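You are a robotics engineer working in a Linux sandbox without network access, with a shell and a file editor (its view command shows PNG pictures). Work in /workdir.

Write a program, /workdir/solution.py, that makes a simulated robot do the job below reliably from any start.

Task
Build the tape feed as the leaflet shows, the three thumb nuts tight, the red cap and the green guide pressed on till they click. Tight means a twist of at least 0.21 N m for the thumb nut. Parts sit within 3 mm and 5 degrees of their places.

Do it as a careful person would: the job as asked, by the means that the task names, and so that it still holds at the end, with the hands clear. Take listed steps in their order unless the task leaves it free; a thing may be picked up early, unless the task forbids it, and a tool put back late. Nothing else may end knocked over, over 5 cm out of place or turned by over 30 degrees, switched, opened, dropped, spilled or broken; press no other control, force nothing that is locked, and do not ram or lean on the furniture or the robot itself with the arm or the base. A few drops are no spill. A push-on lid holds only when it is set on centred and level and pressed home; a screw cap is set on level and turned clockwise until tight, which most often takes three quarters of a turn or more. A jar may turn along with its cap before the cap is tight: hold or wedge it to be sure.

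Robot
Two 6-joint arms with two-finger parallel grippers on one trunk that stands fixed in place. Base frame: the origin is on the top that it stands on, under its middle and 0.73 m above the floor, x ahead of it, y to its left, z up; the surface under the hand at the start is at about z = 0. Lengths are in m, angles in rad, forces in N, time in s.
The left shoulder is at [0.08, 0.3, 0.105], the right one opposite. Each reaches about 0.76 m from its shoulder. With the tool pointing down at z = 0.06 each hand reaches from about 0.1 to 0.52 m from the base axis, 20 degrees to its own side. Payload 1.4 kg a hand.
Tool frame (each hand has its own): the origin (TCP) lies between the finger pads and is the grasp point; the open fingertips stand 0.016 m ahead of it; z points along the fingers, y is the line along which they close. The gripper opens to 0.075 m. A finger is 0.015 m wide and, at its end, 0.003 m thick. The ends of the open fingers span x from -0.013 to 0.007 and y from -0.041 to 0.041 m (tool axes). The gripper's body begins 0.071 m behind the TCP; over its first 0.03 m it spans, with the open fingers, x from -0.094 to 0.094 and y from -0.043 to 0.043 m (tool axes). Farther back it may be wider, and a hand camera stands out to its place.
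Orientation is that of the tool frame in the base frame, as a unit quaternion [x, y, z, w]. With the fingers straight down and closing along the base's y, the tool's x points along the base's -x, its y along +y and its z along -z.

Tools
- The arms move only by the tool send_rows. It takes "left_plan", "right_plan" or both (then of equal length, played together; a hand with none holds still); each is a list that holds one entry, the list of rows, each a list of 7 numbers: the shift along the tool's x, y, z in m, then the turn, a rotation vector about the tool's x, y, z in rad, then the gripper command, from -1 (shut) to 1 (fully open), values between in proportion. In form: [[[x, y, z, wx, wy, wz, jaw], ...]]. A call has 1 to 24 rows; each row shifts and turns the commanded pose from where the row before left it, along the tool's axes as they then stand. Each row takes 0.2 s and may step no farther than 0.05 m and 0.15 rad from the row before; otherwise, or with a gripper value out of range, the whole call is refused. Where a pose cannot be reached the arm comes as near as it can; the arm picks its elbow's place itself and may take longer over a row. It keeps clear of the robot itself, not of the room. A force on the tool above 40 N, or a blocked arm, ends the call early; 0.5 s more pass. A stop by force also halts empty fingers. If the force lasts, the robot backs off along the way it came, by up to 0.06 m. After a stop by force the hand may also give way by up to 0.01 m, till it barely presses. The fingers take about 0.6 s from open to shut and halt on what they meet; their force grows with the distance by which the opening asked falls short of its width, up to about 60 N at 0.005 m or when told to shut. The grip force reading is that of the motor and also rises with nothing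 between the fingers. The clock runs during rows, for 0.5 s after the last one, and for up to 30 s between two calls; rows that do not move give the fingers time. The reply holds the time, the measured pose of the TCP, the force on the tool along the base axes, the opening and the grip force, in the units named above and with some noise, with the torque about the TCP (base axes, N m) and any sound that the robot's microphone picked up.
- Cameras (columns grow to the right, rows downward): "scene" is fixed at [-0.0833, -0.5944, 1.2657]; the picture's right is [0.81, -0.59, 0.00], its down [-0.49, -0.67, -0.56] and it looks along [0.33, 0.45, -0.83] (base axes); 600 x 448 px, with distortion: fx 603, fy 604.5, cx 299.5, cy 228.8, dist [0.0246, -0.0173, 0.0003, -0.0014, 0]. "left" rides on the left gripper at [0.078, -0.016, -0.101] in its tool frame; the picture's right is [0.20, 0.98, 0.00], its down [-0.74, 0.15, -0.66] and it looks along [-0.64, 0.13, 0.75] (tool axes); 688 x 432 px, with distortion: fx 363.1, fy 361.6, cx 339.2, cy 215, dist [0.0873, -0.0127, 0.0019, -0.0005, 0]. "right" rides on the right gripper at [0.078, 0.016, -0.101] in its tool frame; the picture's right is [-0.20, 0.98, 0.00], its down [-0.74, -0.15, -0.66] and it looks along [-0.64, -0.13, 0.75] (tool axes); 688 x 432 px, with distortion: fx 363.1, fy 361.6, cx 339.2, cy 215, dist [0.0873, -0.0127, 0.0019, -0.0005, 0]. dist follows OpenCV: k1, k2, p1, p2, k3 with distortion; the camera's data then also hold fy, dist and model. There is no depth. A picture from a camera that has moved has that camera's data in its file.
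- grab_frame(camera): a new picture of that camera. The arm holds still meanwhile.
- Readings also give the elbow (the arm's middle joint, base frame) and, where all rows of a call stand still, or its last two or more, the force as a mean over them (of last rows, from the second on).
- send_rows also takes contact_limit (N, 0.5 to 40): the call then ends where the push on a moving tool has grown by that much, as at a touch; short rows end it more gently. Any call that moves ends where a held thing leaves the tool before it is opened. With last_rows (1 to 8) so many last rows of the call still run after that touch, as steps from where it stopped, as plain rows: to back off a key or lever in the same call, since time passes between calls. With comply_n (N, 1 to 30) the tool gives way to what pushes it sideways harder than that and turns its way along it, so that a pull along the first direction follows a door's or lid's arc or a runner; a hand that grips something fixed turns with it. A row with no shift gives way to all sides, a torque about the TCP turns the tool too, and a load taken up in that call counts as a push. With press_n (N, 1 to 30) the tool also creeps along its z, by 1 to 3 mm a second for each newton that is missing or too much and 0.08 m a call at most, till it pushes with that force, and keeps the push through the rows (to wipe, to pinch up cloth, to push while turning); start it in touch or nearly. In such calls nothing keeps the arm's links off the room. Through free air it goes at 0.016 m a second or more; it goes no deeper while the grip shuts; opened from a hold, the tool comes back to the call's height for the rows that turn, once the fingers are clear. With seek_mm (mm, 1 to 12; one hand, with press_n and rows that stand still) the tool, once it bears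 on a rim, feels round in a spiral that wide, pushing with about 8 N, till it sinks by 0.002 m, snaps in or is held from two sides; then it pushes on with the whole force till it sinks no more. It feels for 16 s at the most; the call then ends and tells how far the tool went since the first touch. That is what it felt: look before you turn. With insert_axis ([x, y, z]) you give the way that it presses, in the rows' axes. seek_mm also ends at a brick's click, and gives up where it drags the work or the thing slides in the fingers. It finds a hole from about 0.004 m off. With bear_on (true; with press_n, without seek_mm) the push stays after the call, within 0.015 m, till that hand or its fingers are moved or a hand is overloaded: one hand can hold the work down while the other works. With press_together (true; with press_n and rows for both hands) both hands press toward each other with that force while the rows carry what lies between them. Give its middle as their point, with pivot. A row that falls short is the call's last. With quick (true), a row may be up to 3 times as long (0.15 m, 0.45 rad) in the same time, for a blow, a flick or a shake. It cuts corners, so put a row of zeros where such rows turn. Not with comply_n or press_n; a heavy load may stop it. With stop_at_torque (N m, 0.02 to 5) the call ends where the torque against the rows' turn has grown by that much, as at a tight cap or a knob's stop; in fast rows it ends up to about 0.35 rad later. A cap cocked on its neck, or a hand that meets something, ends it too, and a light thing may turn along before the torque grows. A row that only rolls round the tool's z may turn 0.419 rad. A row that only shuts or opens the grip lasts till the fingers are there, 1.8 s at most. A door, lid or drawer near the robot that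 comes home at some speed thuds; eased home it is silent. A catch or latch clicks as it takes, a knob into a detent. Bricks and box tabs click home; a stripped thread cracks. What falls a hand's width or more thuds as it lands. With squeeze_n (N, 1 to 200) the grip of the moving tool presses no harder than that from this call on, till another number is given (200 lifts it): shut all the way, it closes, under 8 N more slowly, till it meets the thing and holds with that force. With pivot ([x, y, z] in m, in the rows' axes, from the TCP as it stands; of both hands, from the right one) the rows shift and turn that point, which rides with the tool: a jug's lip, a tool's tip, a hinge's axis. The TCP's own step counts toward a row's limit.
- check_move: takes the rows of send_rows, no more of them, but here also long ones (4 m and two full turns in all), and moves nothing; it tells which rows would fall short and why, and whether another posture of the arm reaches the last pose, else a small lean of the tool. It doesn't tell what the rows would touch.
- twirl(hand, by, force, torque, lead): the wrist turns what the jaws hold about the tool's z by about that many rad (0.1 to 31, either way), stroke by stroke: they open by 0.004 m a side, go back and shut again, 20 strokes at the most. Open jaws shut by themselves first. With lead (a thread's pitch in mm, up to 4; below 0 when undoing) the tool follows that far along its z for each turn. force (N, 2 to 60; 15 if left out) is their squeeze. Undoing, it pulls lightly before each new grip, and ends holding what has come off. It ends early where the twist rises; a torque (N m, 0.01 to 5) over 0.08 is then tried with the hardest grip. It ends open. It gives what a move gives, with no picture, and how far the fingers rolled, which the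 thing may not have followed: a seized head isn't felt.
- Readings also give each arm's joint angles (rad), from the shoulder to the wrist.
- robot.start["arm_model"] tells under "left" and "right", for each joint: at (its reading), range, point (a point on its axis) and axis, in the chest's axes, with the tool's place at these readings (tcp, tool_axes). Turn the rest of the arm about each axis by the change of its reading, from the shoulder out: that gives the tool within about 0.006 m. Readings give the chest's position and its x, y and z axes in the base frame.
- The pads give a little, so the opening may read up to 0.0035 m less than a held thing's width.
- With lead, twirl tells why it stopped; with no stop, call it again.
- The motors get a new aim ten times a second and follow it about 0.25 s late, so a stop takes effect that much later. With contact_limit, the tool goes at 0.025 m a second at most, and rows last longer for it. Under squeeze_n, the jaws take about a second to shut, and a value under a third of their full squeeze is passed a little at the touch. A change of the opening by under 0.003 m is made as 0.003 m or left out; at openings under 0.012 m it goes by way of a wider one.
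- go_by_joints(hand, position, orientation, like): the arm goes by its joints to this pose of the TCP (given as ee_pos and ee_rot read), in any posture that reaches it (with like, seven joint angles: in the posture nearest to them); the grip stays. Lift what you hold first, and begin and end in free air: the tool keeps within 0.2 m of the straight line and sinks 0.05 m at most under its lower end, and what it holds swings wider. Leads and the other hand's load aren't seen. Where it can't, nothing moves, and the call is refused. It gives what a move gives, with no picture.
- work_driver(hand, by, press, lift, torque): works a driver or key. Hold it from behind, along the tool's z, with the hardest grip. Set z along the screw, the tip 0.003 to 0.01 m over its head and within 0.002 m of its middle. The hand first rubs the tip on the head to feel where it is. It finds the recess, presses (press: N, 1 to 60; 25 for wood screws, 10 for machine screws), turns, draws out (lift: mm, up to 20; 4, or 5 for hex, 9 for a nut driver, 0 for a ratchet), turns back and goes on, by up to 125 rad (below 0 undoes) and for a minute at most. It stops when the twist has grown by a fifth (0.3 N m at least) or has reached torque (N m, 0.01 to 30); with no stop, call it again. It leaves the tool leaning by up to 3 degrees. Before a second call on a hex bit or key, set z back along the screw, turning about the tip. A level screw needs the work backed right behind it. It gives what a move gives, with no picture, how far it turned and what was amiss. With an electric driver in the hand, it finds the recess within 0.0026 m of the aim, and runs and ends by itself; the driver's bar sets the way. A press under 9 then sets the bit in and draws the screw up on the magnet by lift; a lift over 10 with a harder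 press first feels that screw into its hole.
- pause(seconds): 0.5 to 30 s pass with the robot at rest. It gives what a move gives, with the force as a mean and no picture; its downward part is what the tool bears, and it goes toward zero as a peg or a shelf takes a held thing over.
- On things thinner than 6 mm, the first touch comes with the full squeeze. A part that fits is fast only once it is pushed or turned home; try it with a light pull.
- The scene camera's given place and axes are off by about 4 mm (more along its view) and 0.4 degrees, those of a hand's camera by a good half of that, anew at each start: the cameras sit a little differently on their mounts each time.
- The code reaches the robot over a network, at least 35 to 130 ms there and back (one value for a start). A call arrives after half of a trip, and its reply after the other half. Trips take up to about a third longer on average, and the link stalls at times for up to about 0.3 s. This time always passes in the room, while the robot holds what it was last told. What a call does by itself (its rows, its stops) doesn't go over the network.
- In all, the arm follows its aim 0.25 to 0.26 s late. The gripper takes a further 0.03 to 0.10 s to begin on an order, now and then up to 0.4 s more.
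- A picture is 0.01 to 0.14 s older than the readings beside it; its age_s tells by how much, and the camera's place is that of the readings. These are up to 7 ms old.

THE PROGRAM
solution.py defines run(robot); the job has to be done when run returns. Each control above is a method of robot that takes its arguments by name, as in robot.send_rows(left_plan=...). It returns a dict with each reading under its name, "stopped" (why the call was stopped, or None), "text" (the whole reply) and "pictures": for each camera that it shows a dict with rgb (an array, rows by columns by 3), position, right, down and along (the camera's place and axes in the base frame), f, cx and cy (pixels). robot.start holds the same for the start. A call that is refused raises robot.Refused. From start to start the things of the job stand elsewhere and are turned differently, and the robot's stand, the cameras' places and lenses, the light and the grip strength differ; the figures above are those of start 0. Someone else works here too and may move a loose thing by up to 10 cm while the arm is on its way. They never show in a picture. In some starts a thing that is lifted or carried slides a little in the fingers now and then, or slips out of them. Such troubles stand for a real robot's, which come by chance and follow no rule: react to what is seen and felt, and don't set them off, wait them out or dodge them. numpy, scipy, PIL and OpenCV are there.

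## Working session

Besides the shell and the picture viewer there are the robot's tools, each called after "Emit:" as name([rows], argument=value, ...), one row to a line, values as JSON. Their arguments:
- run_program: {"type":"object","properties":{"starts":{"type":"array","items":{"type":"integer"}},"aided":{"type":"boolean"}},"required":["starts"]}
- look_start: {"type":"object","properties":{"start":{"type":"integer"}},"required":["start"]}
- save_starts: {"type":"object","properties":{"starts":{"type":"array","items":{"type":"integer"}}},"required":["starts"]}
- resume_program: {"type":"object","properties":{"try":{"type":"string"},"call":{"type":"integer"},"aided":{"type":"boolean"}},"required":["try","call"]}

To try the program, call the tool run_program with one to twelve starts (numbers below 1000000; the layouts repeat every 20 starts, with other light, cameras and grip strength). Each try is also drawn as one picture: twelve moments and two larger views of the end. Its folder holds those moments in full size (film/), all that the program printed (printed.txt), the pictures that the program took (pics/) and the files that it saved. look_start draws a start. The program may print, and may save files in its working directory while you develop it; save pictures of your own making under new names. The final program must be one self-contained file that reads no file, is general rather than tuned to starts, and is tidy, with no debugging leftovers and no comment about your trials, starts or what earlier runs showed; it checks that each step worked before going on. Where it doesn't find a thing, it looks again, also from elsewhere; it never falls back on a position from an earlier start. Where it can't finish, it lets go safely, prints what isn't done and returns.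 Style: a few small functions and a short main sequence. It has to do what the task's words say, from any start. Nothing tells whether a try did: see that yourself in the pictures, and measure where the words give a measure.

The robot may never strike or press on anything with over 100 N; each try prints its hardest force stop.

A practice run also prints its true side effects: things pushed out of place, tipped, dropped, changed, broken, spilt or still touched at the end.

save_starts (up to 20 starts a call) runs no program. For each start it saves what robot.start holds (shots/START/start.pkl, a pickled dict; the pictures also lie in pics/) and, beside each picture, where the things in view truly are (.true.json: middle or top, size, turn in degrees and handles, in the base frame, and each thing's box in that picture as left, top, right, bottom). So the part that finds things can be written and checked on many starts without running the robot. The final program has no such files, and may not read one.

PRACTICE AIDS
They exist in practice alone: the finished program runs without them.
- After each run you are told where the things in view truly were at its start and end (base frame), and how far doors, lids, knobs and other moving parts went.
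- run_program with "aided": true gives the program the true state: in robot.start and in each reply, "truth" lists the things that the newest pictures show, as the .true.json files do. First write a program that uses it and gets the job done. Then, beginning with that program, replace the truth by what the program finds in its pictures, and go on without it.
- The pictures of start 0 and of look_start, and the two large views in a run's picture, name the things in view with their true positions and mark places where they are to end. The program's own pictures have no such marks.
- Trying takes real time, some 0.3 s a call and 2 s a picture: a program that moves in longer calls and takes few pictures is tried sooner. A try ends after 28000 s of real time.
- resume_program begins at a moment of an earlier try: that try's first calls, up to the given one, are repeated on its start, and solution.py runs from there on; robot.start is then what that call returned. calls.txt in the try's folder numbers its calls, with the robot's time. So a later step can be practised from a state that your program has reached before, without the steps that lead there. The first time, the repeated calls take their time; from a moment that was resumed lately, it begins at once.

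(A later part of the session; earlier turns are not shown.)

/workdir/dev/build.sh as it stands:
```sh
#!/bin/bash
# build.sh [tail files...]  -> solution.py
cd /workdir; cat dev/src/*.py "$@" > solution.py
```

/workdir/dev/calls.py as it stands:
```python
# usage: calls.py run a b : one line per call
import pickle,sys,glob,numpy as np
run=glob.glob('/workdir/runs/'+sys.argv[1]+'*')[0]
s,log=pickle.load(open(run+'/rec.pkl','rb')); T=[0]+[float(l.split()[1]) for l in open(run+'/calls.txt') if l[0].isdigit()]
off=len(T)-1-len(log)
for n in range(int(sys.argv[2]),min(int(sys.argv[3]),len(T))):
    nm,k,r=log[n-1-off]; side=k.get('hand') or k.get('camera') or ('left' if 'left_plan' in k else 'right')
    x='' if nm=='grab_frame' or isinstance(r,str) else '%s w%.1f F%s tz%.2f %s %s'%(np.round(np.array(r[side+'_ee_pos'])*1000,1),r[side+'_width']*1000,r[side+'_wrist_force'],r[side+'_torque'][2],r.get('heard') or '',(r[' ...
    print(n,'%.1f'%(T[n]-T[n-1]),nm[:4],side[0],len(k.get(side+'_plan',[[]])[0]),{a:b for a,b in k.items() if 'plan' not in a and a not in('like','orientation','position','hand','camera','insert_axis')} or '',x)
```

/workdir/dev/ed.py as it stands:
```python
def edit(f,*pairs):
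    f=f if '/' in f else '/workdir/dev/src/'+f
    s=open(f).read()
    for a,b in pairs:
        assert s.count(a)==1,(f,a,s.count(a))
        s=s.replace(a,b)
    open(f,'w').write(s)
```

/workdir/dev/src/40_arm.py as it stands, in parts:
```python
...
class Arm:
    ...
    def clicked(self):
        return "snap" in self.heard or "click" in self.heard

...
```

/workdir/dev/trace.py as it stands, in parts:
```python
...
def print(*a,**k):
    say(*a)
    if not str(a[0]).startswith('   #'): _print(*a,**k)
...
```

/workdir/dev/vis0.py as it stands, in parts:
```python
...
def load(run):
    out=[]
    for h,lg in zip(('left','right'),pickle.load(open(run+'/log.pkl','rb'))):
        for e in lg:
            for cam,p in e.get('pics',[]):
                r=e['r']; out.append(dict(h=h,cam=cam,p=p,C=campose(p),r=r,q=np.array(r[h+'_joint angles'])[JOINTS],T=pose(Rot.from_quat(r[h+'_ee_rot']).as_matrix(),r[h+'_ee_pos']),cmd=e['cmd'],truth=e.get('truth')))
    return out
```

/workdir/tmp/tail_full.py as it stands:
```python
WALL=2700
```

Emit:
run_program(starts=[160,161,164,172,173,175,176,179], aided=true)

```text
start 160: the program ran to its end; ended at 1288 s after 590 calls; force stops 0; side effects: none; picture: runs/032_start160/film.png
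truly, at the start (base frame, m): brake ring middle [0.475, 0.297, 0.014], turned -73.0 degrees; reel platter middle [0.32, 0.415, 0.019], turned -90.0 degrees; small tape reel middle [0.362, 0.579, 0.019], turned -178.0 degrees; reel cover middle [0.465, 0.415, 0.024], turned -90.0 degrees; brass spacer middle [0.446, -0.04, 0.014], turned 127.0 degrees; guide roller middle [0.481, -0.354, 0.014], turned -169.0 degrees; brass spacer middle [0.488, 0.249, 0.014], turned -165.0 degrees; rubber roller middle [0.363, -0.145, 0.022], turned 94.0 degrees; brass spacer middle [0.435, 0.115, 0.014], turned 95.0 degrees; pillar sleeve middle [0.473, -0.116, 0.034], turned -153.0 degrees; roller bridge middle [0.42, -0.17, 0.029], turned -90.0 degrees; thumb nut middle [0.496, 0.103, 0.016], turned 152.0 degrees; thumb nut middle [0.484, 0.515, 0.016], turned -12.0 degrees; oil cap middle [0.325, -0.286, 0.017], turned 46.0 degrees; tape guide middle [0.38, -0.309, 0.018], turned 179.0 degrees; tape feed base middle [0.335, 0.145, 0.044], turned -90.0 degrees
truly, at the end (base frame, m): reel platter middle [0.335, 0.253, 0.04], turned -61.0 degrees; small tape reel middle [0.335, 0.253, 0.043], turned 149.0 degrees; reel cover middle [0.335, 0.253, 0.055], turned -90.0 degrees; brass spacer middle [0.347, 0.063, 0.026], turned 156.0 degrees; guide roller middle [0.347, 0.063, 0.045], turned 57.0 degrees; brass spacer middle [0.324, 0.097, 0.026], turned 140.0 degrees; rubber roller middle [0.324, 0.097, 0.045], turned 108.0 degrees; pillar sleeve middle [0.335, 0.027, 0.04], turned -127.0 degrees; pillar sleeve middle [0.336, 0.168, 0.04], turned -153.0 degrees; roller bridge middle [0.335, 0.097, 0.063], turned -90.0 degrees; thumb nut middle [0.335, 0.253, 0.077], turned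 -25.0 degrees; thumb nut middle [0.335, 0.167, 0.074], turned -31.0 degrees; thumb nut middle [0.335, 0.027, 0.074], turned 93.0 degrees; oil cap middle [0.324, 0.097, 0.075], turned 94.0 degrees; tape guide middle [0.335, -0.007, 0.041], turned -90.0 degrees
Trying anew: the brake ring does not lie as expected.
Trying anew: the bridge does not lie as expected.
Trying anew: the green guide is not home.
The tape feed is built.

start 161: the program ran to its end; ended at 1380 s after 637 calls; force stops 0; side effects: none; picture: runs/032_start161/film.png
truly, at the start (base frame, m): brake ring middle [0.448, 0.3, 0.014], turned 87.0 degrees; reel platter middle [0.313, 0.409, 0.019], turned -166.0 degrees; small tape reel middle [0.375, 0.619, 0.018], turned 55.0 degrees; reel cover middle [0.465, 0.415, 0.024], turned -90.0 degrees; brass spacer middle [0.51, -0.04, 0.014], turned 155.0 degrees; brass spacer middle [0.487, 0.25, 0.014], turned -27.0 degrees; rubber roller middle [0.31, -0.082, 0.022], turned -19.0 degrees; brass spacer middle [0.462, -0.04, 0.014], turned 122.0 degrees; pillar sleeve middle [0.495, -0.11, 0.034], turned -90.0 degrees; pillar sleeve middle [0.495, -0.17, 0.034], turned -90.0 degrees; roller bridge middle [0.42, -0.17, 0.029], turned -90.0 degrees; thumb nut middle [0.465, 0.03, 0.016], turned -90.0 degrees; thumb nut middle [0.506, 0.168, 0.016], turned -9.0 degrees; thumb nut middle [0.523, 0.52, 0.016], turned -159.0 degrees; oil cap middle [0.57, -0.282, 0.008], turned 89.0 degrees; tape guide middle [0.44, -0.292, 0.018], turned 77.0 degrees
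truly, at the end (base frame, m): reel platter middle [0.335, 0.253, 0.04], turned 176.0 degrees; small tape reel middle [0.335, 0.253, 0.043], turned 42.0 degrees; reel cover middle [0.335, 0.253, 0.055], turned -120.0 degrees; guide roller middle [0.346, 0.062, 0.045], turned 98.0 degrees; rubber roller middle [0.324, 0.098, 0.045], turned 11.0 degrees; brass spacer middle [0.324, 0.098, 0.026], turned -88.0 degrees; guide roller middle [0.347, 0.133, 0.045], turned 112.0 degrees; pillar sleeve middle [0.335, 0.168, 0.04], turned -14.0 degrees; pillar sleeve middle [0.335, 0.028, 0.04], turned 18.0 degrees; roller bridge middle [0.336, 0.098, 0.063], turned -90.0 degrees; thumb nut middle [0.335, 0.027, 0.074], turned 76.0 degrees; thumb nut middle [0.335, 0.167, 0.074], turned -56.0 degrees; thumb nut middle [0.335, 0.253, 0.077], turned -28.0 degrees; oil cap middle [0.324, 0.097, 0.075], turned 174.0 degrees; tape guide middle [0.335, -0.007, 0.041], turned -90.0 degrees; tape feed base middle [0.335, 0.145, 0.044], turned -90.0 degrees
Trying anew: stopped in row 10 (right hand): the held thing left the tool; the commanded pose is now the measured one.
Trying anew: the sleeve is not in the fingers.
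Trying anew: stopped in row 5 (left hand): the held thing left the tool; the commanded pose is now the measured one.
Trying anew: the thumb nut is not in the fingers.
Trying anew: the red cap is not home.
Trying anew: the red cap is not home.
The tape feed is built.

start 164: the program ran to its end; ended at 1215 s after 578 calls; force stops 0; side effects: none; picture: runs/032_start164/film.png
truly, at the start (base frame, m): brake ring middle [0.494, 0.272, 0.014], turned 44.0 degrees; reel platter middle [0.32, 0.415, 0.019], turned -90.0 degrees; small tape reel middle [0.417, 0.605, 0.019], turned 51.0 degrees; reel cover middle [0.491, 0.446, 0.024], turned 60.0 degrees; brass spacer middle [0.509, 0.139, 0.014], turned -20.0 degrees; guide roller middle [0.336, -0.315, 0.022], turned -13.0 degrees; brass spacer middle [0.433, 0.322, 0.014], turned 136.0 degrees; rubber roller middle [0.233, -0.059, 0.017], turned 137.0 degrees; brass spacer middle [0.434, 0.101, 0.014], turned 28.0 degrees; guide roller middle [0.273, -0.166, 0.022], turned 18.0 degrees; pillar sleeve middle [0.334, -0.086, 0.028], turned -62.0 degrees; pillar sleeve middle [0.495, -0.17, 0.034], turned -90.0 degrees; roller bridge middle [0.42, -0.17, 0.029], turned -90.0 degrees; thumb nut middle [0.504, 0.034, 0.016], turned -30.0 degrees; thumb nut middle [0.468, 0.185, 0.016], turned -136.0 degrees; thumb nut middle [0.265, 0.602, 0.016], turned -156.0 degrees
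truly, at the end (base frame, m): reel platter middle [0.335, 0.253, 0.04], turned -105.0 degrees; small tape reel middle [0.334, 0.253, 0.043], turned -10.0 degrees; reel cover middle [0.335, 0.253, 0.055], turned -15.0 degrees; guide roller middle [0.346, 0.062, 0.045], turned -45.0 degrees; rubber roller middle [0.324, 0.097, 0.045], turned -117.0 degrees; brass spacer middle [0.324, 0.097, 0.026], turned -35.0 degrees; pillar sleeve middle [0.336, 0.167, 0.04], turned -31.0 degrees; pillar sleeve middle [0.335, 0.027, 0.04], turned -74.0 degrees; roller bridge middle [0.335, 0.096, 0.063], turned -90.0 degrees; thumb nut middle [0.335, 0.027, 0.074], turned 10.0 degrees; thumb nut middle [0.335, 0.167, 0.074], turned -159.0 degrees; thumb nut middle [0.335, 0.253, 0.077], turned 96.0 degrees; oil cap middle [0.324, 0.097, 0.075], turned 87.0 degrees; tape guide middle [0.335, -0.007, 0.041], turned -88.0 degrees
Trying anew: the guide roller does not lie as expected.
Trying anew: stopped in row 7 (left hand): the held thing left the tool; the commanded pose is now the measured one.
Trying anew: the thumb nut is not in the fingers.
The tape feed is built.

start 172: the program ran to its end; ended at 1150 s after 552 calls; force stops 0; side effects: none; picture: runs/032_start172/film.png
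truly, at the start (base frame, m): brake ring middle [0.412, 0.078, 0.014], turned -61.0 degrees; reel platter middle [0.254, 0.356, 0.019], turned -96.0 degrees; small tape reel middle [0.395, 0.497, 0.019], turned -108.0 degrees; reel cover middle [0.415, 0.365, 0.024], turned -90.0 degrees; brass spacer middle [0.406, 0.026, 0.014], turned -27.0 degrees; guide roller middle [0.366, -0.349, 0.022], turned -29.0 degrees; brass spacer middle [0.434, -0.016, 0.014], turned 112.0 degrees; rubber roller middle [0.225, -0.222, 0.022], turned -100.0 degrees; brass spacer middle [0.423, 0.269, 0.014], turned 178.0 degrees; guide roller middle [0.281, -0.148, 0.022], turned 129.0 degrees; pillar sleeve middle [0.231, -0.171, 0.028], turned -149.0 degrees; pillar sleeve middle [0.457, -0.131, 0.034], turned 65.0 degrees; roller bridge middle [0.37, -0.22, 0.029], turned -90.0 degrees; thumb nut middle [0.39, -0.032, 0.016], turned -160.0 degrees; thumb nut middle [0.382, -0.092, 0.016], turned 64.0 degrees; thumb nut middle [0.207, 0.477, 0.016], turned 119.0 degrees
truly, at the end (base frame, m): reel platter middle [0.285, 0.203, 0.04], turned -155.0 degrees; small tape reel middle [0.285, 0.202, 0.043], turned 155.0 degrees; reel cover middle [0.284, 0.203, 0.055], turned -152.0 degrees; rubber roller middle [0.274, 0.047, 0.045], turned -117.0 degrees; roller bridge middle [0.285, 0.047, 0.063], turned -90.0 degrees; thumb nut middle [0.285, 0.117, 0.074], turned 170.0 degrees; thumb nut middle [0.285, -0.023, 0.074], turned -119.0 degrees; thumb nut middle [0.285, 0.203, 0.077], turned 12.0 degrees; oil cap middle [0.274, 0.047, 0.075], turned -3.0 degrees; tape guide middle [0.285, -0.057, 0.041], turned -90.0 degrees
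Trying anew: stopped in row 3 (right hand): the held thing left the tool; the commanded pose is now the measured one.
Trying anew: the bridge is not in the fingers.
The tape feed is built.

start 173: the program ran to its end; ended at 1106 s after 516 calls; force stops 0; side effects: none; picture: runs/032_start173/film.png
truly, at the start (base frame, m): brake ring middle [0.454, 0.274, 0.014], turned -177.0 degrees; reel platter middle [0.32, 0.365, 0.019], turned -90.0 degrees; small tape reel middle [0.464, 0.502, 0.019], turned 79.0 degrees; reel cover middle [0.465, 0.365, 0.024], turned -90.0 degrees; brass spacer middle [0.482, -0.033, 0.014], turned 129.0 degrees; guide roller middle [0.287, -0.363, 0.022], turned 171.0 degrees; brass spacer middle [0.511, 0.183, 0.014], turned 165.0 degrees; rubber roller middle [0.238, -0.149, 0.018], turned 100.0 degrees; brass spacer middle [0.503, 0.05, 0.014], turned 28.0 degrees; guide roller middle [0.332, -0.234, 0.022], turned 35.0 degrees; pillar sleeve middle [0.258, -0.24, 0.028], turned 149.0 degrees; pillar sleeve middle [0.47, -0.182, 0.034], turned 116.0 degrees; roller bridge middle [0.42, -0.22, 0.029], turned -90.0 degrees; thumb nut middle [0.314, -0.12, 0.016], turned -16.0 degrees; thumb nut middle [0.489, 0.118, 0.016], turned 43.0 degrees; thumb nut middle [0.297, 0.56, 0.016], turned 126.0 degrees
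truly, at the end (base frame, m): reel platter middle [0.335, 0.203, 0.04], turned -114.0 degrees; small tape reel middle [0.335, 0.203, 0.043], turned 53.0 degrees; reel cover middle [0.334, 0.204, 0.055], turned -119.0 degrees; brass spacer middle [0.323, 0.048, 0.026], turned -51.0 degrees; rubber roller middle [0.324, 0.048, 0.045], turned 41.0 degrees; pillar sleeve middle [0.334, 0.117, 0.04], turned -151.0 degrees; roller bridge middle [0.335, 0.047, 0.063], turned -90.0 degrees; thumb nut middle [0.335, -0.023, 0.074], turned 167.0 degrees; thumb nut middle [0.335, 0.117, 0.074], turned 3.0 degrees; thumb nut middle [0.335, 0.203, 0.077], turned 18.0 degrees; oil cap middle [0.324, 0.047, 0.075], turned -123.0 degrees; tape guide middle [0.335, -0.057, 0.041], turned -90.0 degrees
Trying anew: the spacer does not lie as expected.
The tape feed is built.

start 175: the program ran to its end; ended at 1164 s after 531 calls; force stops 0; side effects: none; picture: runs/032_start175/film.png
truly, at the start (base frame, m): brake ring middle [0.465, 0.275, 0.014], turned -90.0 degrees; reel platter middle [0.253, 0.44, 0.019], turned 114.0 degrees; small tape reel middle [0.453, 0.555, 0.019], turned -176.0 degrees; reel cover middle [0.465, 0.415, 0.024], turned -90.0 degrees; brass spacer middle [0.444, 0.147, 0.014], turned -85.0 degrees; guide roller middle [0.458, -0.309, 0.022], turned -121.0 degrees; brass spacer middle [0.49, 0.143, 0.014], turned 86.0 degrees; rubber roller middle [0.26, -0.121, 0.022], turned -134.0 degrees; brass spacer middle [0.466, 0.228, 0.014], turned -70.0 degrees; guide roller middle [0.335, -0.165, 0.022], turned -90.0 degrees; pillar sleeve middle [0.353, -0.103, 0.028], turned -162.0 degrees; pillar sleeve middle [0.219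, -0.169, 0.007], turned -84.0 degrees; roller bridge middle [0.42, -0.17, 0.029], turned -90.0 degrees; thumb nut middle [0.445, 0.052, 0.016], turned 103.0 degrees; thumb nut middle [0.507, 0.182, 0.016], turned -11.0 degrees; thumb nut middle [0.372, 0.645, 0.007], turned -60.0 degrees
truly, at the end (base frame, m): reel platter middle [0.335, 0.253, 0.04], turned 98.0 degrees; small tape reel middle [0.334, 0.253, 0.043], turned 109.0 degrees; reel cover middle [0.335, 0.253, 0.055], turned -76.0 degrees; guide roller middle [0.346, 0.062, 0.045], turned -16.0 degrees; rubber roller middle [0.324, 0.098, 0.045], turned -121.0 degrees; pillar sleeve middle [0.335, 0.168, 0.04], turned -107.0 degrees; pillar sleeve middle [0.335, 0.028, 0.04], turned -126.0 degrees; roller bridge middle [0.335, 0.097, 0.063], turned -90.0 degrees; thumb nut middle [0.335, 0.027, 0.074], turned -89.0 degrees; thumb nut middle [0.335, 0.167, 0.074], turned 151.0 degrees; thumb nut middle [0.335, 0.253, 0.077], turned -175.0 degrees; oil cap middle [0.324, 0.097, 0.075], turned 5.0 degrees; tape guide middle [0.335, -0.007, 0.041], turned -90.0 degrees; tape feed base middle [0.335, 0.145, 0.044], turned -90.0 degrees
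Trying anew: the green guide does not lie as expected.
The tape feed is built.

start 176: the program ran to its end; ended at 1240 s after 553 calls; force stops 0; side effects: none; picture: runs/032_start176/film.png
truly, at the start (base frame, m): brake ring middle [0.458, 0.056, 0.014], turned 162.0 degrees; reel platter middle [0.29, 0.321, 0.019], turned -178.0 degrees; small tape reel middle [0.428, 0.45, 0.019], turned 83.0 degrees; reel cover middle [0.465, 0.315, 0.024], turned -90.0 degrees; brass spacer middle [0.507, 0.202, 0.014], turned -35.0 degrees; brass spacer middle [0.478, -0.031, 0.014], turned -51.0 degrees; rubber roller middle [0.237, -0.154, 0.018], turned 174.0 degrees; brass spacer middle [0.455, 0.239, 0.014], turned -64.0 degrees; guide roller middle [0.287, -0.216, 0.022], turned -159.0 degrees; pillar sleeve middle [0.464, -0.248, 0.034], turned 168.0 degrees; pillar sleeve middle [0.251, -0.276, 0.028], turned -173.0 degrees; roller bridge middle [0.42, -0.27, 0.029], turned -90.0 degrees; thumb nut middle [0.412, -0.166, 0.016], turned -103.0 degrees; thumb nut middle [0.472, -0.109, 0.016], turned 69.0 degrees; thumb nut middle [0.33, 0.463, 0.016], turned 66.0 degrees; oil cap middle [0.511, -0.184, 0.023], turned -45.0 degrees
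truly, at the end (base frame, m): reel platter middle [0.335, 0.153, 0.04], turned 166.0 degrees; small tape reel middle [0.334, 0.153, 0.043], turned 11.0 degrees; reel cover middle [0.335, 0.153, 0.055], turned -106.0 degrees; rubber roller middle [0.324, -0.003, 0.045], turned 115.0 degrees; roller bridge middle [0.335, -0.002, 0.063], turned -90.0 degrees; thumb nut middle [0.335, -0.073, 0.074], turned 89.0 degrees; thumb nut middle [0.335, 0.067, 0.074], turned 100.0 degrees; thumb nut middle [0.335, 0.153, 0.077], turned -49.0 degrees; oil cap middle [0.324, -0.003, 0.075], turned -13.0 degrees; tape guide middle [0.335, -0.107, 0.041], turned -90.0 degrees
The tape feed is built.

start 179: the program ran to its end; ended at 1270 s after 592 calls; force stops 0; side effects: none; picture: runs/032_start179/film.png
truly, at the start (base frame, m): brake ring middle [0.49, 0.296, 0.014], turned 60.0 degrees; reel platter middle [0.273, 0.432, 0.019], turned 86.0 degrees; small tape reel middle [0.358, 0.626, 0.017], turned -104.0 degrees; reel cover middle [0.465, 0.415, 0.024], turned -90.0 degrees; brass spacer middle [0.503, 0.178, 0.014], turned -162.0 degrees; guide roller middle [0.341, -0.281, 0.022], turned 23.0 degrees; brass spacer middle [0.511, 0.002, 0.014], turned 103.0 degrees; rubber roller middle [0.318, -0.113, 0.022], turned 136.0 degrees; brass spacer middle [0.454, -0.023, 0.014], turned -4.0 degrees; guide roller middle [0.271, -0.173, 0.022], turned 129.0 degrees; pillar sleeve middle [0.375, -0.117, 0.028], turned 38.0 degrees; pillar sleeve middle [0.375, -0.192, 0.028], turned -174.0 degrees; roller bridge middle [0.42, -0.17, 0.029], turned -90.0 degrees; thumb nut middle [0.47, -0.065, 0.016], turned 72.0 degrees; thumb nut middle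 [0.495, 0.541, 0.016], turned 176.0 degrees; oil cap middle [0.468, -0.262, 0.023], turned -74.0 degrees
truly, at the end (base frame, m): reel platter middle [0.335, 0.253, 0.04], turned 71.0 degrees; small tape reel middle [0.336, 0.253, 0.043], turned 95.0 degrees; reel cover middle [0.335, 0.253, 0.055], turned -90.0 degrees; guide roller middle [0.346, 0.062, 0.045], turned 139.0 degrees; rubber roller middle [0.325, 0.097, 0.045], turned 107.0 degrees; brass spacer middle [0.323, 0.097, 0.026], turned 161.0 degrees; pillar sleeve middle [0.335, 0.167, 0.04], turned 83.0 degrees; roller bridge middle [0.335, 0.096, 0.063], turned -90.0 degrees; thumb nut middle [0.335, 0.253, 0.077], turned -46.0 degrees; thumb nut middle [0.335, 0.027, 0.074], turned 116.0 degrees; thumb nut middle [0.335, 0.167, 0.074], turned -153.0 degrees; oil cap middle [0.324, 0.097, 0.075], turned -61.0 degrees; tape feed base middle [0.335, 0.145, 0.044], turned -90.0 degrees
Trying anew: the sleeve does not lie as expected.
Trying anew: the red cap is not home.
The tape feed is built.
```

```bash
cd /workdir; for n in 160 161 179; do echo "== $n"; awk '/^#[0-9]+ t.*(red cap|green guide)/{p=1} p' runs/032_start$n/log.txt | grep -a -v "align\|settle" | cut -c1-175; done
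```

```text
== 160
#508 t1110 wall1445 green guide cost 7.9 right at [  44. -454.] yaw -0 lean 12 lift 0.0 op 42 sl 0.25 | at [ -50. -280.] yaw -70 lean 8 lift 0.0 op 33 sl 0.41 SPARE 
  close: moved [-0.6 -0.3 -2.3] score 0.75 lift 0.0 op 42 est-true [-1.1 -0.5  0.1] tilt 90/90
  #518 gripped: w 24.8 hold-nominal [-0.  -1.7 -1.1]
     in hand [-1.1 -0.1 -0.1] [-0.1 -1.2  0.3] sup 0.71 est-true [-0.  -1.1 -0.8] tilt 89/90
  #524 lower to 0.0 [-0.1 -0.9  0. ] F [1.0, 0.8, 1.2] w 24.8
#526 t1152 wall1477 green guide cost 2.4 right at [ -50. -280.] yaw -70 lean 38 lift 0.0 op 42 sl 0.68 | at [   0. -152.] yaw 90 lean 52 lift 0.0 op 33 sl 0.77  
  close: moved [-1.  -0.3 -0. ] score 0.77 lift 0.1 op 42 est-true [-0.  -2.3  0.2] tilt 90/90
  #532 gripped: w 24.8 hold-nominal [-0.  -1.3 -0.1]
     in hand [ 0.3 -0.3  2.2] [ 0.5  1.7 -0.5] sup 0.55 est-true [0.2 2.3 0.8] tilt 2/1
  #541 SPIRAL True [ 0.7  1.1 -6.5]
     in hand [ 0.1 -0.6  2. ] [ 1.4 -0.2  0.9] sup 0.54 est-true [0.7 1.1 1. ] tilt 2/2
  #544 press (28, 12) {} None [-0.1 -0.4 -2.1] F [-1.1, -1.1, 3.6]
  #546 press (28, 24) {} None [ 0.7 -0.6 -0.3] F [-1.0, 0.0, 4.5]
  #549 seat [0.  0.1 2. ] lean 0.6 sup 0.73 est-true [0.  0.1 0.5] tilt 1/0
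Trying anew: the green guide is not home.
#550 t1203 wall1550 red cap cost 0.9 right at [  -9. -432.] yaw 120 lean 15 lift 0.0 op 32 sl 0.33 | at [-11. -48.] yaw 165 lean 15 lift 0.0 op 23 sl 0.18  
  close: moved [-0.6  1.4  0.1] score 0.83 lift 0.0 op 32 est-true [-0.   0.1  0.6] tilt 0/0
  #556 gripped: w 14.5 hold-nominal [ 0.2 -0.4  0.3]
     in hand [ 0.1  0.  -0.5] [0.1 0.9 0. ] sup 0.73 est-true [-0.1 -0.8 -0.2] tilt 1/1
  #564 lower to 1.8 [ 0.2 -0.5 -0.1] F [1.4, 3.0, 1.9] w 14.5
     in hand [-3.9  0.1  6.1] [-0.1 15.5 -0.1] sup 0.60 est-true [-2.8  0.  -7.6] tilt 15/1
   #566 send_rows {'heard': 'snap'}
  #567 press (28, 12) {} None [-1.1 -0.3 -1.2] F [1.7, 1.3, 0.8]
  #570 seat [-0.1 -0.2  0.8] lean 1.0 sup 0.73 est-true [-0.1 -0.2  0.8] tilt 1/0
#571 t1240 wall1596 green guide cost 0.6 left at [   0. -152.] yaw -91 lean 7 lift 0.0 op 42 sl 0.34 | at [   0. -152.] yaw -90 lean 8 lift 0.0 op 42 sl 0.37  MOUNTED
  close: moved [0. 0. 0.] score 0.73 lift 0.0 op 42 true?
  #581 gripped: w 25.0 hold-nominal [ 0.  -1.2  0.5]
   #582 send_rows {'heard': 'snap'}
  #583 press (28, 12) {} None [-0.1  0.4 -2.2] F [3.6, -1.9, 1.5]
  #586 seat [0.  0.  0.8] lean 0.3 sup 0.64 true?
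The tape feed is built.
cpu 110 wall 1636
== 161
#543 t1173 wall1564 green guide cost 2.6 right at [ 106. -438.] yaw -121 lean 37 lift 0.2 op 42 sl 0.22 | at [   0. -152.] yaw 90 lean 52 lift 0.0 op 33 sl 0.77  
  close: moved [-0.5  1.1 -0.2] score 0.83 lift 0.4 op 42 est-true [ 0.  -0.2 -0.2] tilt 90/90
  #552 gripped: w 24.7 hold-nominal [-0.  -1.2 -0.3]
     in hand [ 0.  -0.4  1.5] [0.3 1.9 0.2] sup 0.57 true?
  #562 SPIRAL False [ 0.6  1.3 -1.1]
     in hand [ 0.8 -0.1  0.1] [-0.1  1.1 -0.2] sup 0.52 true?
  #571 SPIRAL True [ 0.5 -0.5 -6.6]
     in hand [ 0.7 -0.3 -0. ] [1.5 0.1 1.3] sup 0.59 true?
   #573 send_rows {'heard': 'snap'}
  #574 press (28, 12) {} None [-0.5  0.1 -2.9] F [-1.8, -1.3, 2.4]
  #577 seat [ 0.2 -0.1  0.6] lean 0.3 sup 0.78 true?
#578 t1249 wall1645 red cap cost 2.6 right at [ 235. -429.] yaw 0 lean 45 lift 2.1 op 32 sl 1.23 | at [-11. -48.] yaw 165 lean 45 lift 0.3 op 23 sl 0.36  
  close: moved [ 0.1 -1.3  0.4] score 0.91 lift 1.7 op 32 est-true [ 0.1 -3.   0.4] tilt 90/90
  #585 gripped: w 14.6 hold-nominal [-0.  -2.6  0.4]
     in hand [-1.1 -0.1 -1.4] [ 0.1 -0.1 -0. ] sup 0.71 est-true [-0.4  0.1  0.5] tilt 1/1
  #594 lower to 1.8 [ 0.6 -0.5  4.7] F [-0.9, 0.3, 0.4] w 14.6
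  #595 SPIRAL True [ 0.   0.7 -5.8]
     in hand [-1.  -0.1 -1.5] [-0.   0.3 -0.1] sup 0.68 est-true [-0.  -0.4  0.1] tilt 1/2
  #598 press (28, 12) {} None [-1.6 -1.3 -2.5] F [-0.9, 0.7, 1.8]
  #600 press (28, 24) {} None [-2.9 -0.  -0.1] F [-0.5, -0.5, -0.1]
  #603 seat [-0.2  0.5 -1.2] lean 0.5 sup 0.79 est-true [ 1.8 -0.5 -4.2] tilt 0/22
Trying anew: the red cap is not home.
#604 t1304 wall1723 red cap cost 0.6 left at [-11. -48.] yaw -75 lean 0 lift 0.0 op 32 sl 0.29 | at [-11. -48.] yaw -75 lean 0 lift 0.0 op 32 sl 0.27  MOUNTED
  close: moved [0. 0. 0.] score 0.79 lift 0.0 op 32 est-true [ 1.8 -0.5 -4.2] tilt 0/22
  #614 gripped: w 14.6 hold-nominal [ 0.2 -0.9  0. ]
  #616 press (28, 12) {} None [-0.6 -0.  -0.4] F [0.0, 0.6, 1.6]
  #618 press (28, 24) {} None [-0.5  1.   0.4] F [-0.4, -0.1, 3.3]
  #621 seat [0.3 0.1 1.7] lean 0.7 sup 1.00 est-true [-0.7  0.1 -0.3] tilt 1/0
Trying anew: the red cap is not home.
#622 t1348 wall1785 red cap cost 0.7 left at [-11. -48.] yaw -150 lean 8 lift 0.0 op 32 sl 0.25 | at [-11. -48.] yaw -150 lean 7 lift 0.0 op 32 sl 0.25  MOUNTED
  close: moved [0. 0. 0.] score 1.00 lift 0.0 op 32 true?
  #628 gripped: w 14.8 hold-nominal [ 0.5  0.3 -1.1]
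   #629 send_rows {'heard': 'snap'}
  #630 press (28, 12) {} None [-1.1 -0.2 -1.8] F [-0.7, 0.8, -0.4]
  #633 seat [-0.3  0.2  0.7] lean 1.0 sup 0.89 true?
The tape feed is built.
cpu 119 wall 1824
== 179
#513 t1108 wall1484 green guide cost 7.9 right at [  64. -468.] yaw -32 lean 7 lift 0.0 op 42 sl 0.24 | at [ -10. -320.] yaw -90 lean 8 lift 0.0 op 33 sl 0.25 SPARE 
  close: moved [ 1.7  0.6 -0.1] score 0.84 lift 0.0 op 42 est-true [-0.   0.2  0.1] tilt 90/90
  #522 gripped: w 25.0 hold-nominal [-0.  -0.4 -1.2]
     in hand [-1.8 -0.2  0. ] [ 0.  -1.   0.3] sup 0.66 est-true [-0.1 -1.1 -0.5] tilt 89/90
  #528 lower to 0.0 [-0.8 -0.  -0.1] F [0.1, 0.6, 0.4] w 25.0
#530 t1147 wall1516 green guide cost 2.6 right at [ -10. -320.] yaw -90 lean 38 lift 0.0 op 42 sl 0.53 | at [   0. -152.] yaw 90 lean 52 lift 0.0 op 33 sl 0.75  
  close: moved [-1.   1.  -0.2] score 0.82 lift 0.2 op 42 est-true [-0. -2.  0.] tilt 90/90
  #536 gripped: w 24.7 hold-nominal [-0.  -2.   0.1]
     in hand [ 0.9 -0.2  0.5] [-0.   0.9 -0.5] sup 0.54 est-true [-0.2  0.9  0.2] tilt 1/1
  #546 SPIRAL True [ 0.2  0.9 -6.7]
     in hand [ 0.9 -0.4  0.4] [ 1.5 -0.4  1.1] sup 0.51 est-true [0.5 0.9 0.5] tilt 2/1
   #548 send_rows {'heard': 'snap'}
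  #549 press (28, 12) {} None [ 0.1 -0.3 -3.1] F [-0.6, -0.2, 2.0]
  #552 seat [0.1 0.  0.6] lean 1.7 sup 0.67 est-true [0.1 0.  0.1] tilt 2/0
#553 t1194 wall1573 red cap cost 0.9 right at [ 133. -407.] yaw 74 lean 22 lift 0.4 op 32 sl 0.46 | at [-11. -48.] yaw 90 lean 23 lift 0.4 op 23 sl 0.37  
  close: moved [-0.  -0.5 -0. ] score 0.97 lift 0.4 op 32 true?
  #560 gripped: w 14.8 hold-nominal [0.1 0.5 0.2]
     in hand [-0.9  0.  -0.3] [ 0.   0.1 -0. ] sup 0.68 est-true [-0.   0.2  1.1] tilt 0/0
  #566 lower to 1.8 [ 0.2 -0.   0.7] F [1.7, 0.9, 1.2] w 14.8
     in hand [-0.9  0.  -0.2] [-0. -0.  0.] sup 0.57 est-true [-0.3 -0.   0.4] tilt 0/0
   #568 send_rows {'heard': 'snap'}
   #569 go_by_joints {'heard': 'pop'}
  #569 press (28, 12) {} None [-1.2 -0.4 -1.3] F [0.3, 0.1, 3.4]
   #570 send_rows {'heard': 'snap'}
   #571 go_by_joints {'heard': 'pop'}
  #571 press (28, 24) {} None [-0.3  0.  -0. ] F [0.6, 0.0, 3.5]
  #574 seat [0.1 0.  2.2] lean 0.8 sup 1.00 est-true [0.1 0.  0.2] tilt 1/0
Trying anew: the red cap is not home.
#575 t1234 wall1640 red cap cost 0.4 left at [-11. -48.] yaw 75 lean 7 lift 0.0 op 32 sl 0.26 | at [-11. -48.] yaw 75 lean 7 lift 0.0 op 32 sl 0.27  MOUNTED
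  close: moved [0. 0. 0.] score 1.00 lift 0.0 op 32 est-true [0.1 0.  0.2] tilt 1/0
  #584 gripped: w 14.8 hold-nominal [-0.1 -0.5 -0.4]
   #585 send_rows {'heard': 'snap'}
  #586 press (28, 12) {} None [-0.2  0.4 -1.6] F [-0.4, 0.5, -0.4]
  #589 seat [ 0.2 -0.1  1.2] lean 2.6 sup 0.96 est-true [ 0.2 -0.1  1.2] tilt 3/0
The tape feed is built.
cpu 113 wall 1673
```

```bash
cd /workdir; grep -a -h -o "[a-z_]* {'heard': '[^']*'" runs/0{2,3}*/log.txt | sort | uniq -c; grep -a -B4 -A3 "'pop'" runs/0{2,3}*/log.txt | grep -a -v "start179" | cut -c1-170 | head -40; cd dev; python3 calls.py 032_start179 566 574; python3 - <<'EOF'
import pickle
st,log=pickle.load(open('/workdir/runs/032_start179/rec.pkl','rb'))
for i in (567,568): print(log[i][2]['text'][:900]); print('--')
EOF
```

```text
      2 go_by_joints {'heard': 'pop'
      1 send_rows {'heard': 'pop'
     77 send_rows {'heard': 'snap'
runs/020_start47/log.txt-     settle x1 [-1.  -0.7 -2.5] bias [ 0.8 -1.2 -2.2  0.5  1.2 -0.7]
runs/020_start47/log.txt-     settle x1 [ 0.   0.4 -0.7] bias [ 2.5 -1.2 -3.9  3.9  2.3  1.5]
runs/020_start47/log.txt-   #187 send_rows {'stopped': 'stopped in row 10 (right hand): it sank and bears again, or is held from two sides; the commanded pose is now the 
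runs/020_start47/log.txt-setback stopped in row 10 (right hand): it sank and bears again, or is held from two sides; the commanded pose is now the measured one
runs/020_start47/log.txt:   #190 send_rows {'heard': 'pop'}
runs/020_start47/log.txt-  #191 align [-0.3  0.   0.   0.  -0.7 -0.5] sup 0.44 len 1491
runs/020_start47/log.txt-     in hand [ 0.1 -0.3 -1.6] [ 1.  -0.6  1.1] sup 0.57 true?
runs/020_start47/log.txt-     settle x1 [ 0.  -0.6  0.3] bias [-0.9  1.  -0.5 -0.3  0.4  1.2]
--
566 1.7 send r 6  [331.8  83.8  85.9] w14.8 F[1.7, 0.9, 1.2] tz0.03  
567 0.1 grab r 0  
568 3.6 send r 12 {'press_n': 28} [330.4  84.2  81.2] w14.8 F[-0.8, -5.5, 20.4] tz0.07 snap 
569 0.8 go_b r 0  [330.8  83.7  83.6] w14.8 F[0.3, 0.1, 3.4] tz-0.01 pop 
570 5.4 send r 24 {'press_n': 28} [329.8  84.1  75.7] w14.8 F[-3.1, -9.5, 24.9] tz0.08 snap 
571 0.9 go_b r 0  [330.8  84.3  82.2] w14.8 F[0.6, 0.0, 3.5] tz0.02 pop 
572 1.5 send r 4  [330.8  84.   83.1] w22.9 F[0.1, -0.5, 0.1] tz0.01  
573 1.6 send r 5  [330.5  83.   99.4] w22.9 F[-0.6, -1.4, -1.3] tz0.03  
t: 1222.1
left_ee_pos: [0.2798, 0.5562, 0.1834]
left_ee_rot: [0.935, -0.251, 0.247, -0.024]
left_wrist_force: [0.0, 1.0, 0.9]
left_mean force: [0.02, 0.54, 0.1]
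left_torque: [-0.03, 0.05, 0.0]
left_width: 0.0
left_grip_force: 42.8
left_joint angles: [-1.216, 0.117, 0.0, 1.632, 1.292, 1.077, 1.426]
left_elbow: [0.0781, 0.3479, 0.3669]
right_ee_pos: [0.3304, 0.0842, 0.0812]
right_ee_rot: [0.713, -0.667, -0.152, -0.154]
right_wrist_force: [-0.8, -5.5, 20.4]
right_mean force: [0.55, -1.51, 14.32]
right_torque: [-0.29, 0.29, 0.07]
right_width: 0.0148
right_grip_force: 60.0
right_joint angles: [0.92, 0.59, 0.0, 1.239, 0.963, 1.304, -0.668]
right_elbow: [0.1611, -0.167, 0.3239]
right joints allow a turn about the tool's z of: [2.793, -1.396]
chest position: [0.0, -0.0, 0.105]
chest axes: [[1.0, 0.0, 0.0002], [0.0, 1.0, 0.0001], [-0.0002, -0.0001, 1.0]]
heard: snap
--
t: 1222.9
left_ee_pos: [0.2799, 0.5561, 0.1834]
left_ee_rot: [0.935, -0.251, 0.247, -0.024]
left_wrist_force: [-0.1, 0.8, 0.1]
left_torque: [0.01, -0.03, -0.02]
left_width: 0.0
left_grip_force: 43.1
left_joint angles: [-1.216, 0.117, 0.0, 1.632, 1.292, 1.077, 1.426]
left_elbow: [0.0781, 0.3479, 0.3669]
right_ee_pos: [0.3308, 0.0837, 0.0836]
right_ee_rot: [0.711, -0.668, -0.154, -0.156]
right_wrist_force: [0.3, 0.1, 3.4]
right_torque: [0.0, 0.04, -0.01]
right_width: 0.0148
right_grip_force: 60.5
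right_joint angles: [0.916, 0.586, 0.0, 1.237, 0.965, 1.299, -0.667]
right_elbow: [0.1611, -0.1678, 0.3251]
chest position: [0.0, -0.0, 0.105]
chest axes: [[1.0, 0.0, 0.0], [0.0, 1.0, 0.0], [0.0, 0.0, 1.0]]
heard: pop
--
```

```bash
cd /workdir/dev; cat > /tmp/e5.py <<'EOF'
from ed import edit
edit('40_arm.py',('''return "snap" in self.heard or "click" in self.heard''','''return ("snap" in self.heard or "click" in self.heard) and "pop" not in self.heard'''))
EOF
PYTHONPATH=. python3 /tmp/e5.py; python3 - <<'EOF'
import pickle,glob,numpy as np
for r in sorted(glob.glob('/workdir/runs/0[23]*')):
    try: st,log=pickle.load(open(r+'/rec.pkl','rb'))
    except Exception: continue
    if int(r[14:17])<23 or r[14:17]=='029': continue
    for i,(n,k,x) in enumerate(log):
        if isinstance(x,dict) and x.get('stopped') and 'left the tool' in x['stopped']:
            side='left' if 'left_plan' in k else 'right'
            j=max(j for j in range(i) if 'squeeze_n' in log[j][1]); a=np.array(log[j][2][side+'_ee_pos']); b=np.array(x[side+'_ee_pos'])
            print(r[14:],i+1,'calls since grip',i-j,'w %.0f'%(log[j][2][side+'_width']*1000),'moved',((b-a)*1000).round(),'dt %.1f'%(x['t']-log[j][2]['t']))
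EOF
```

```text
024_start68 396 calls since grip 3 w 44 moved [ 1. 42. 63.] dt 4.9
024_start69 452 calls since grip 31 w 28 moved [-16.  -9.  -1.] dt 44.8
024_start70 466 calls since grip 1 w 28 moved [-1. -0. 32.] dt 1.6
026_start60 130 calls since grip 1 w 15 moved [ 0. -0. 28.] dt 1.4
026_start60 592 calls since grip 1 w 27 moved [-0.  1. 26.] dt 1.8
026_start72 368 calls since grip 8 w 28 moved [-12. -20.  -4.] dt 15.7
026_start72 380 calls since grip 1 w 27 moved [-1.  1. 27.] dt 1.7
026_start72 408 calls since grip 1 w 27 moved [ 1. -0. 30.] dt 1.3
026_start72 704 calls since grip 8 w 27 moved [-23.  -6.  -3.] dt 15.3
026_start76 519 calls since grip 3 w 25 moved [-1. -4. 92.] dt 4.5
026_start79 479 calls since grip 2 w 28 moved [  8. -20.   1.] dt 9.4
027_start89 245 calls since grip 3 w 29 moved [73. 20. 52.] dt 4.7
027_start89 258 calls since grip 1 w 28 moved [-1.  1. 30.] dt 1.5
027_start90 456 calls since grip 1 w 28 moved [-1.  1. 27.] dt 1.5
027_start90 476 calls since grip 1 w 28 moved [ 0.  1. 27.] dt 1.3
027_start90 592 calls since grip 1 w 27 moved [ 0. -2. 27.] dt 1.5
027_start90 687 calls since grip 2 w 27 moved [  9. -17.  -6.] dt 8.0
027_start92 132 calls since grip 3 w 14 moved [ 4. -8. 69.] dt 4.3
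027_start92 317 calls since grip 1 w 44 moved [-2. -0. 27.] dt 1.7
027_start92 404 calls since grip 1 w 27 moved [-10. -19.  -1.] dt 2.7
027_start94 535 calls since grip 1 w 26 moved [ -2. -16.  -0.] dt 1.8
027_start94 626 calls since grip 2 w 28 moved [  1. -21.  -2.] dt 12.1
027_start97 482 calls since grip 2 w 27 moved [19. -3.  2.] dt 9.3
027_start97 535 calls since grip 1 w 28 moved [ -2. -22.  -2.] dt 5.0
028_start105 453 calls since grip 1 w 27 moved [ 11. -10.  33.] dt 1.1
028_start105 531 calls since grip 3 w 28 moved [-14.   2.  66.] dt 4.4
032_start161 281 calls since grip 3 w 15 moved [-156.  196.   80.] dt 5.2
032_start161 354 calls since grip 3 w 28 moved [-21.  20.  83.] dt 5.0
032_start164 433 calls since grip 1 w 28 moved [ 0. -0. 29.] dt 2.3
032_start172 296 calls since grip 3 w 44 moved [-3. 10. 55.] dt 3.9
```

```bash
cd /workdir; dev/build.sh dev/dbg.py dev/trace.py tmp/tail_full.py; python3 dev/smoke.py 027_start80 40 | tail -2
```

```text
cpu 21 wall 18
```

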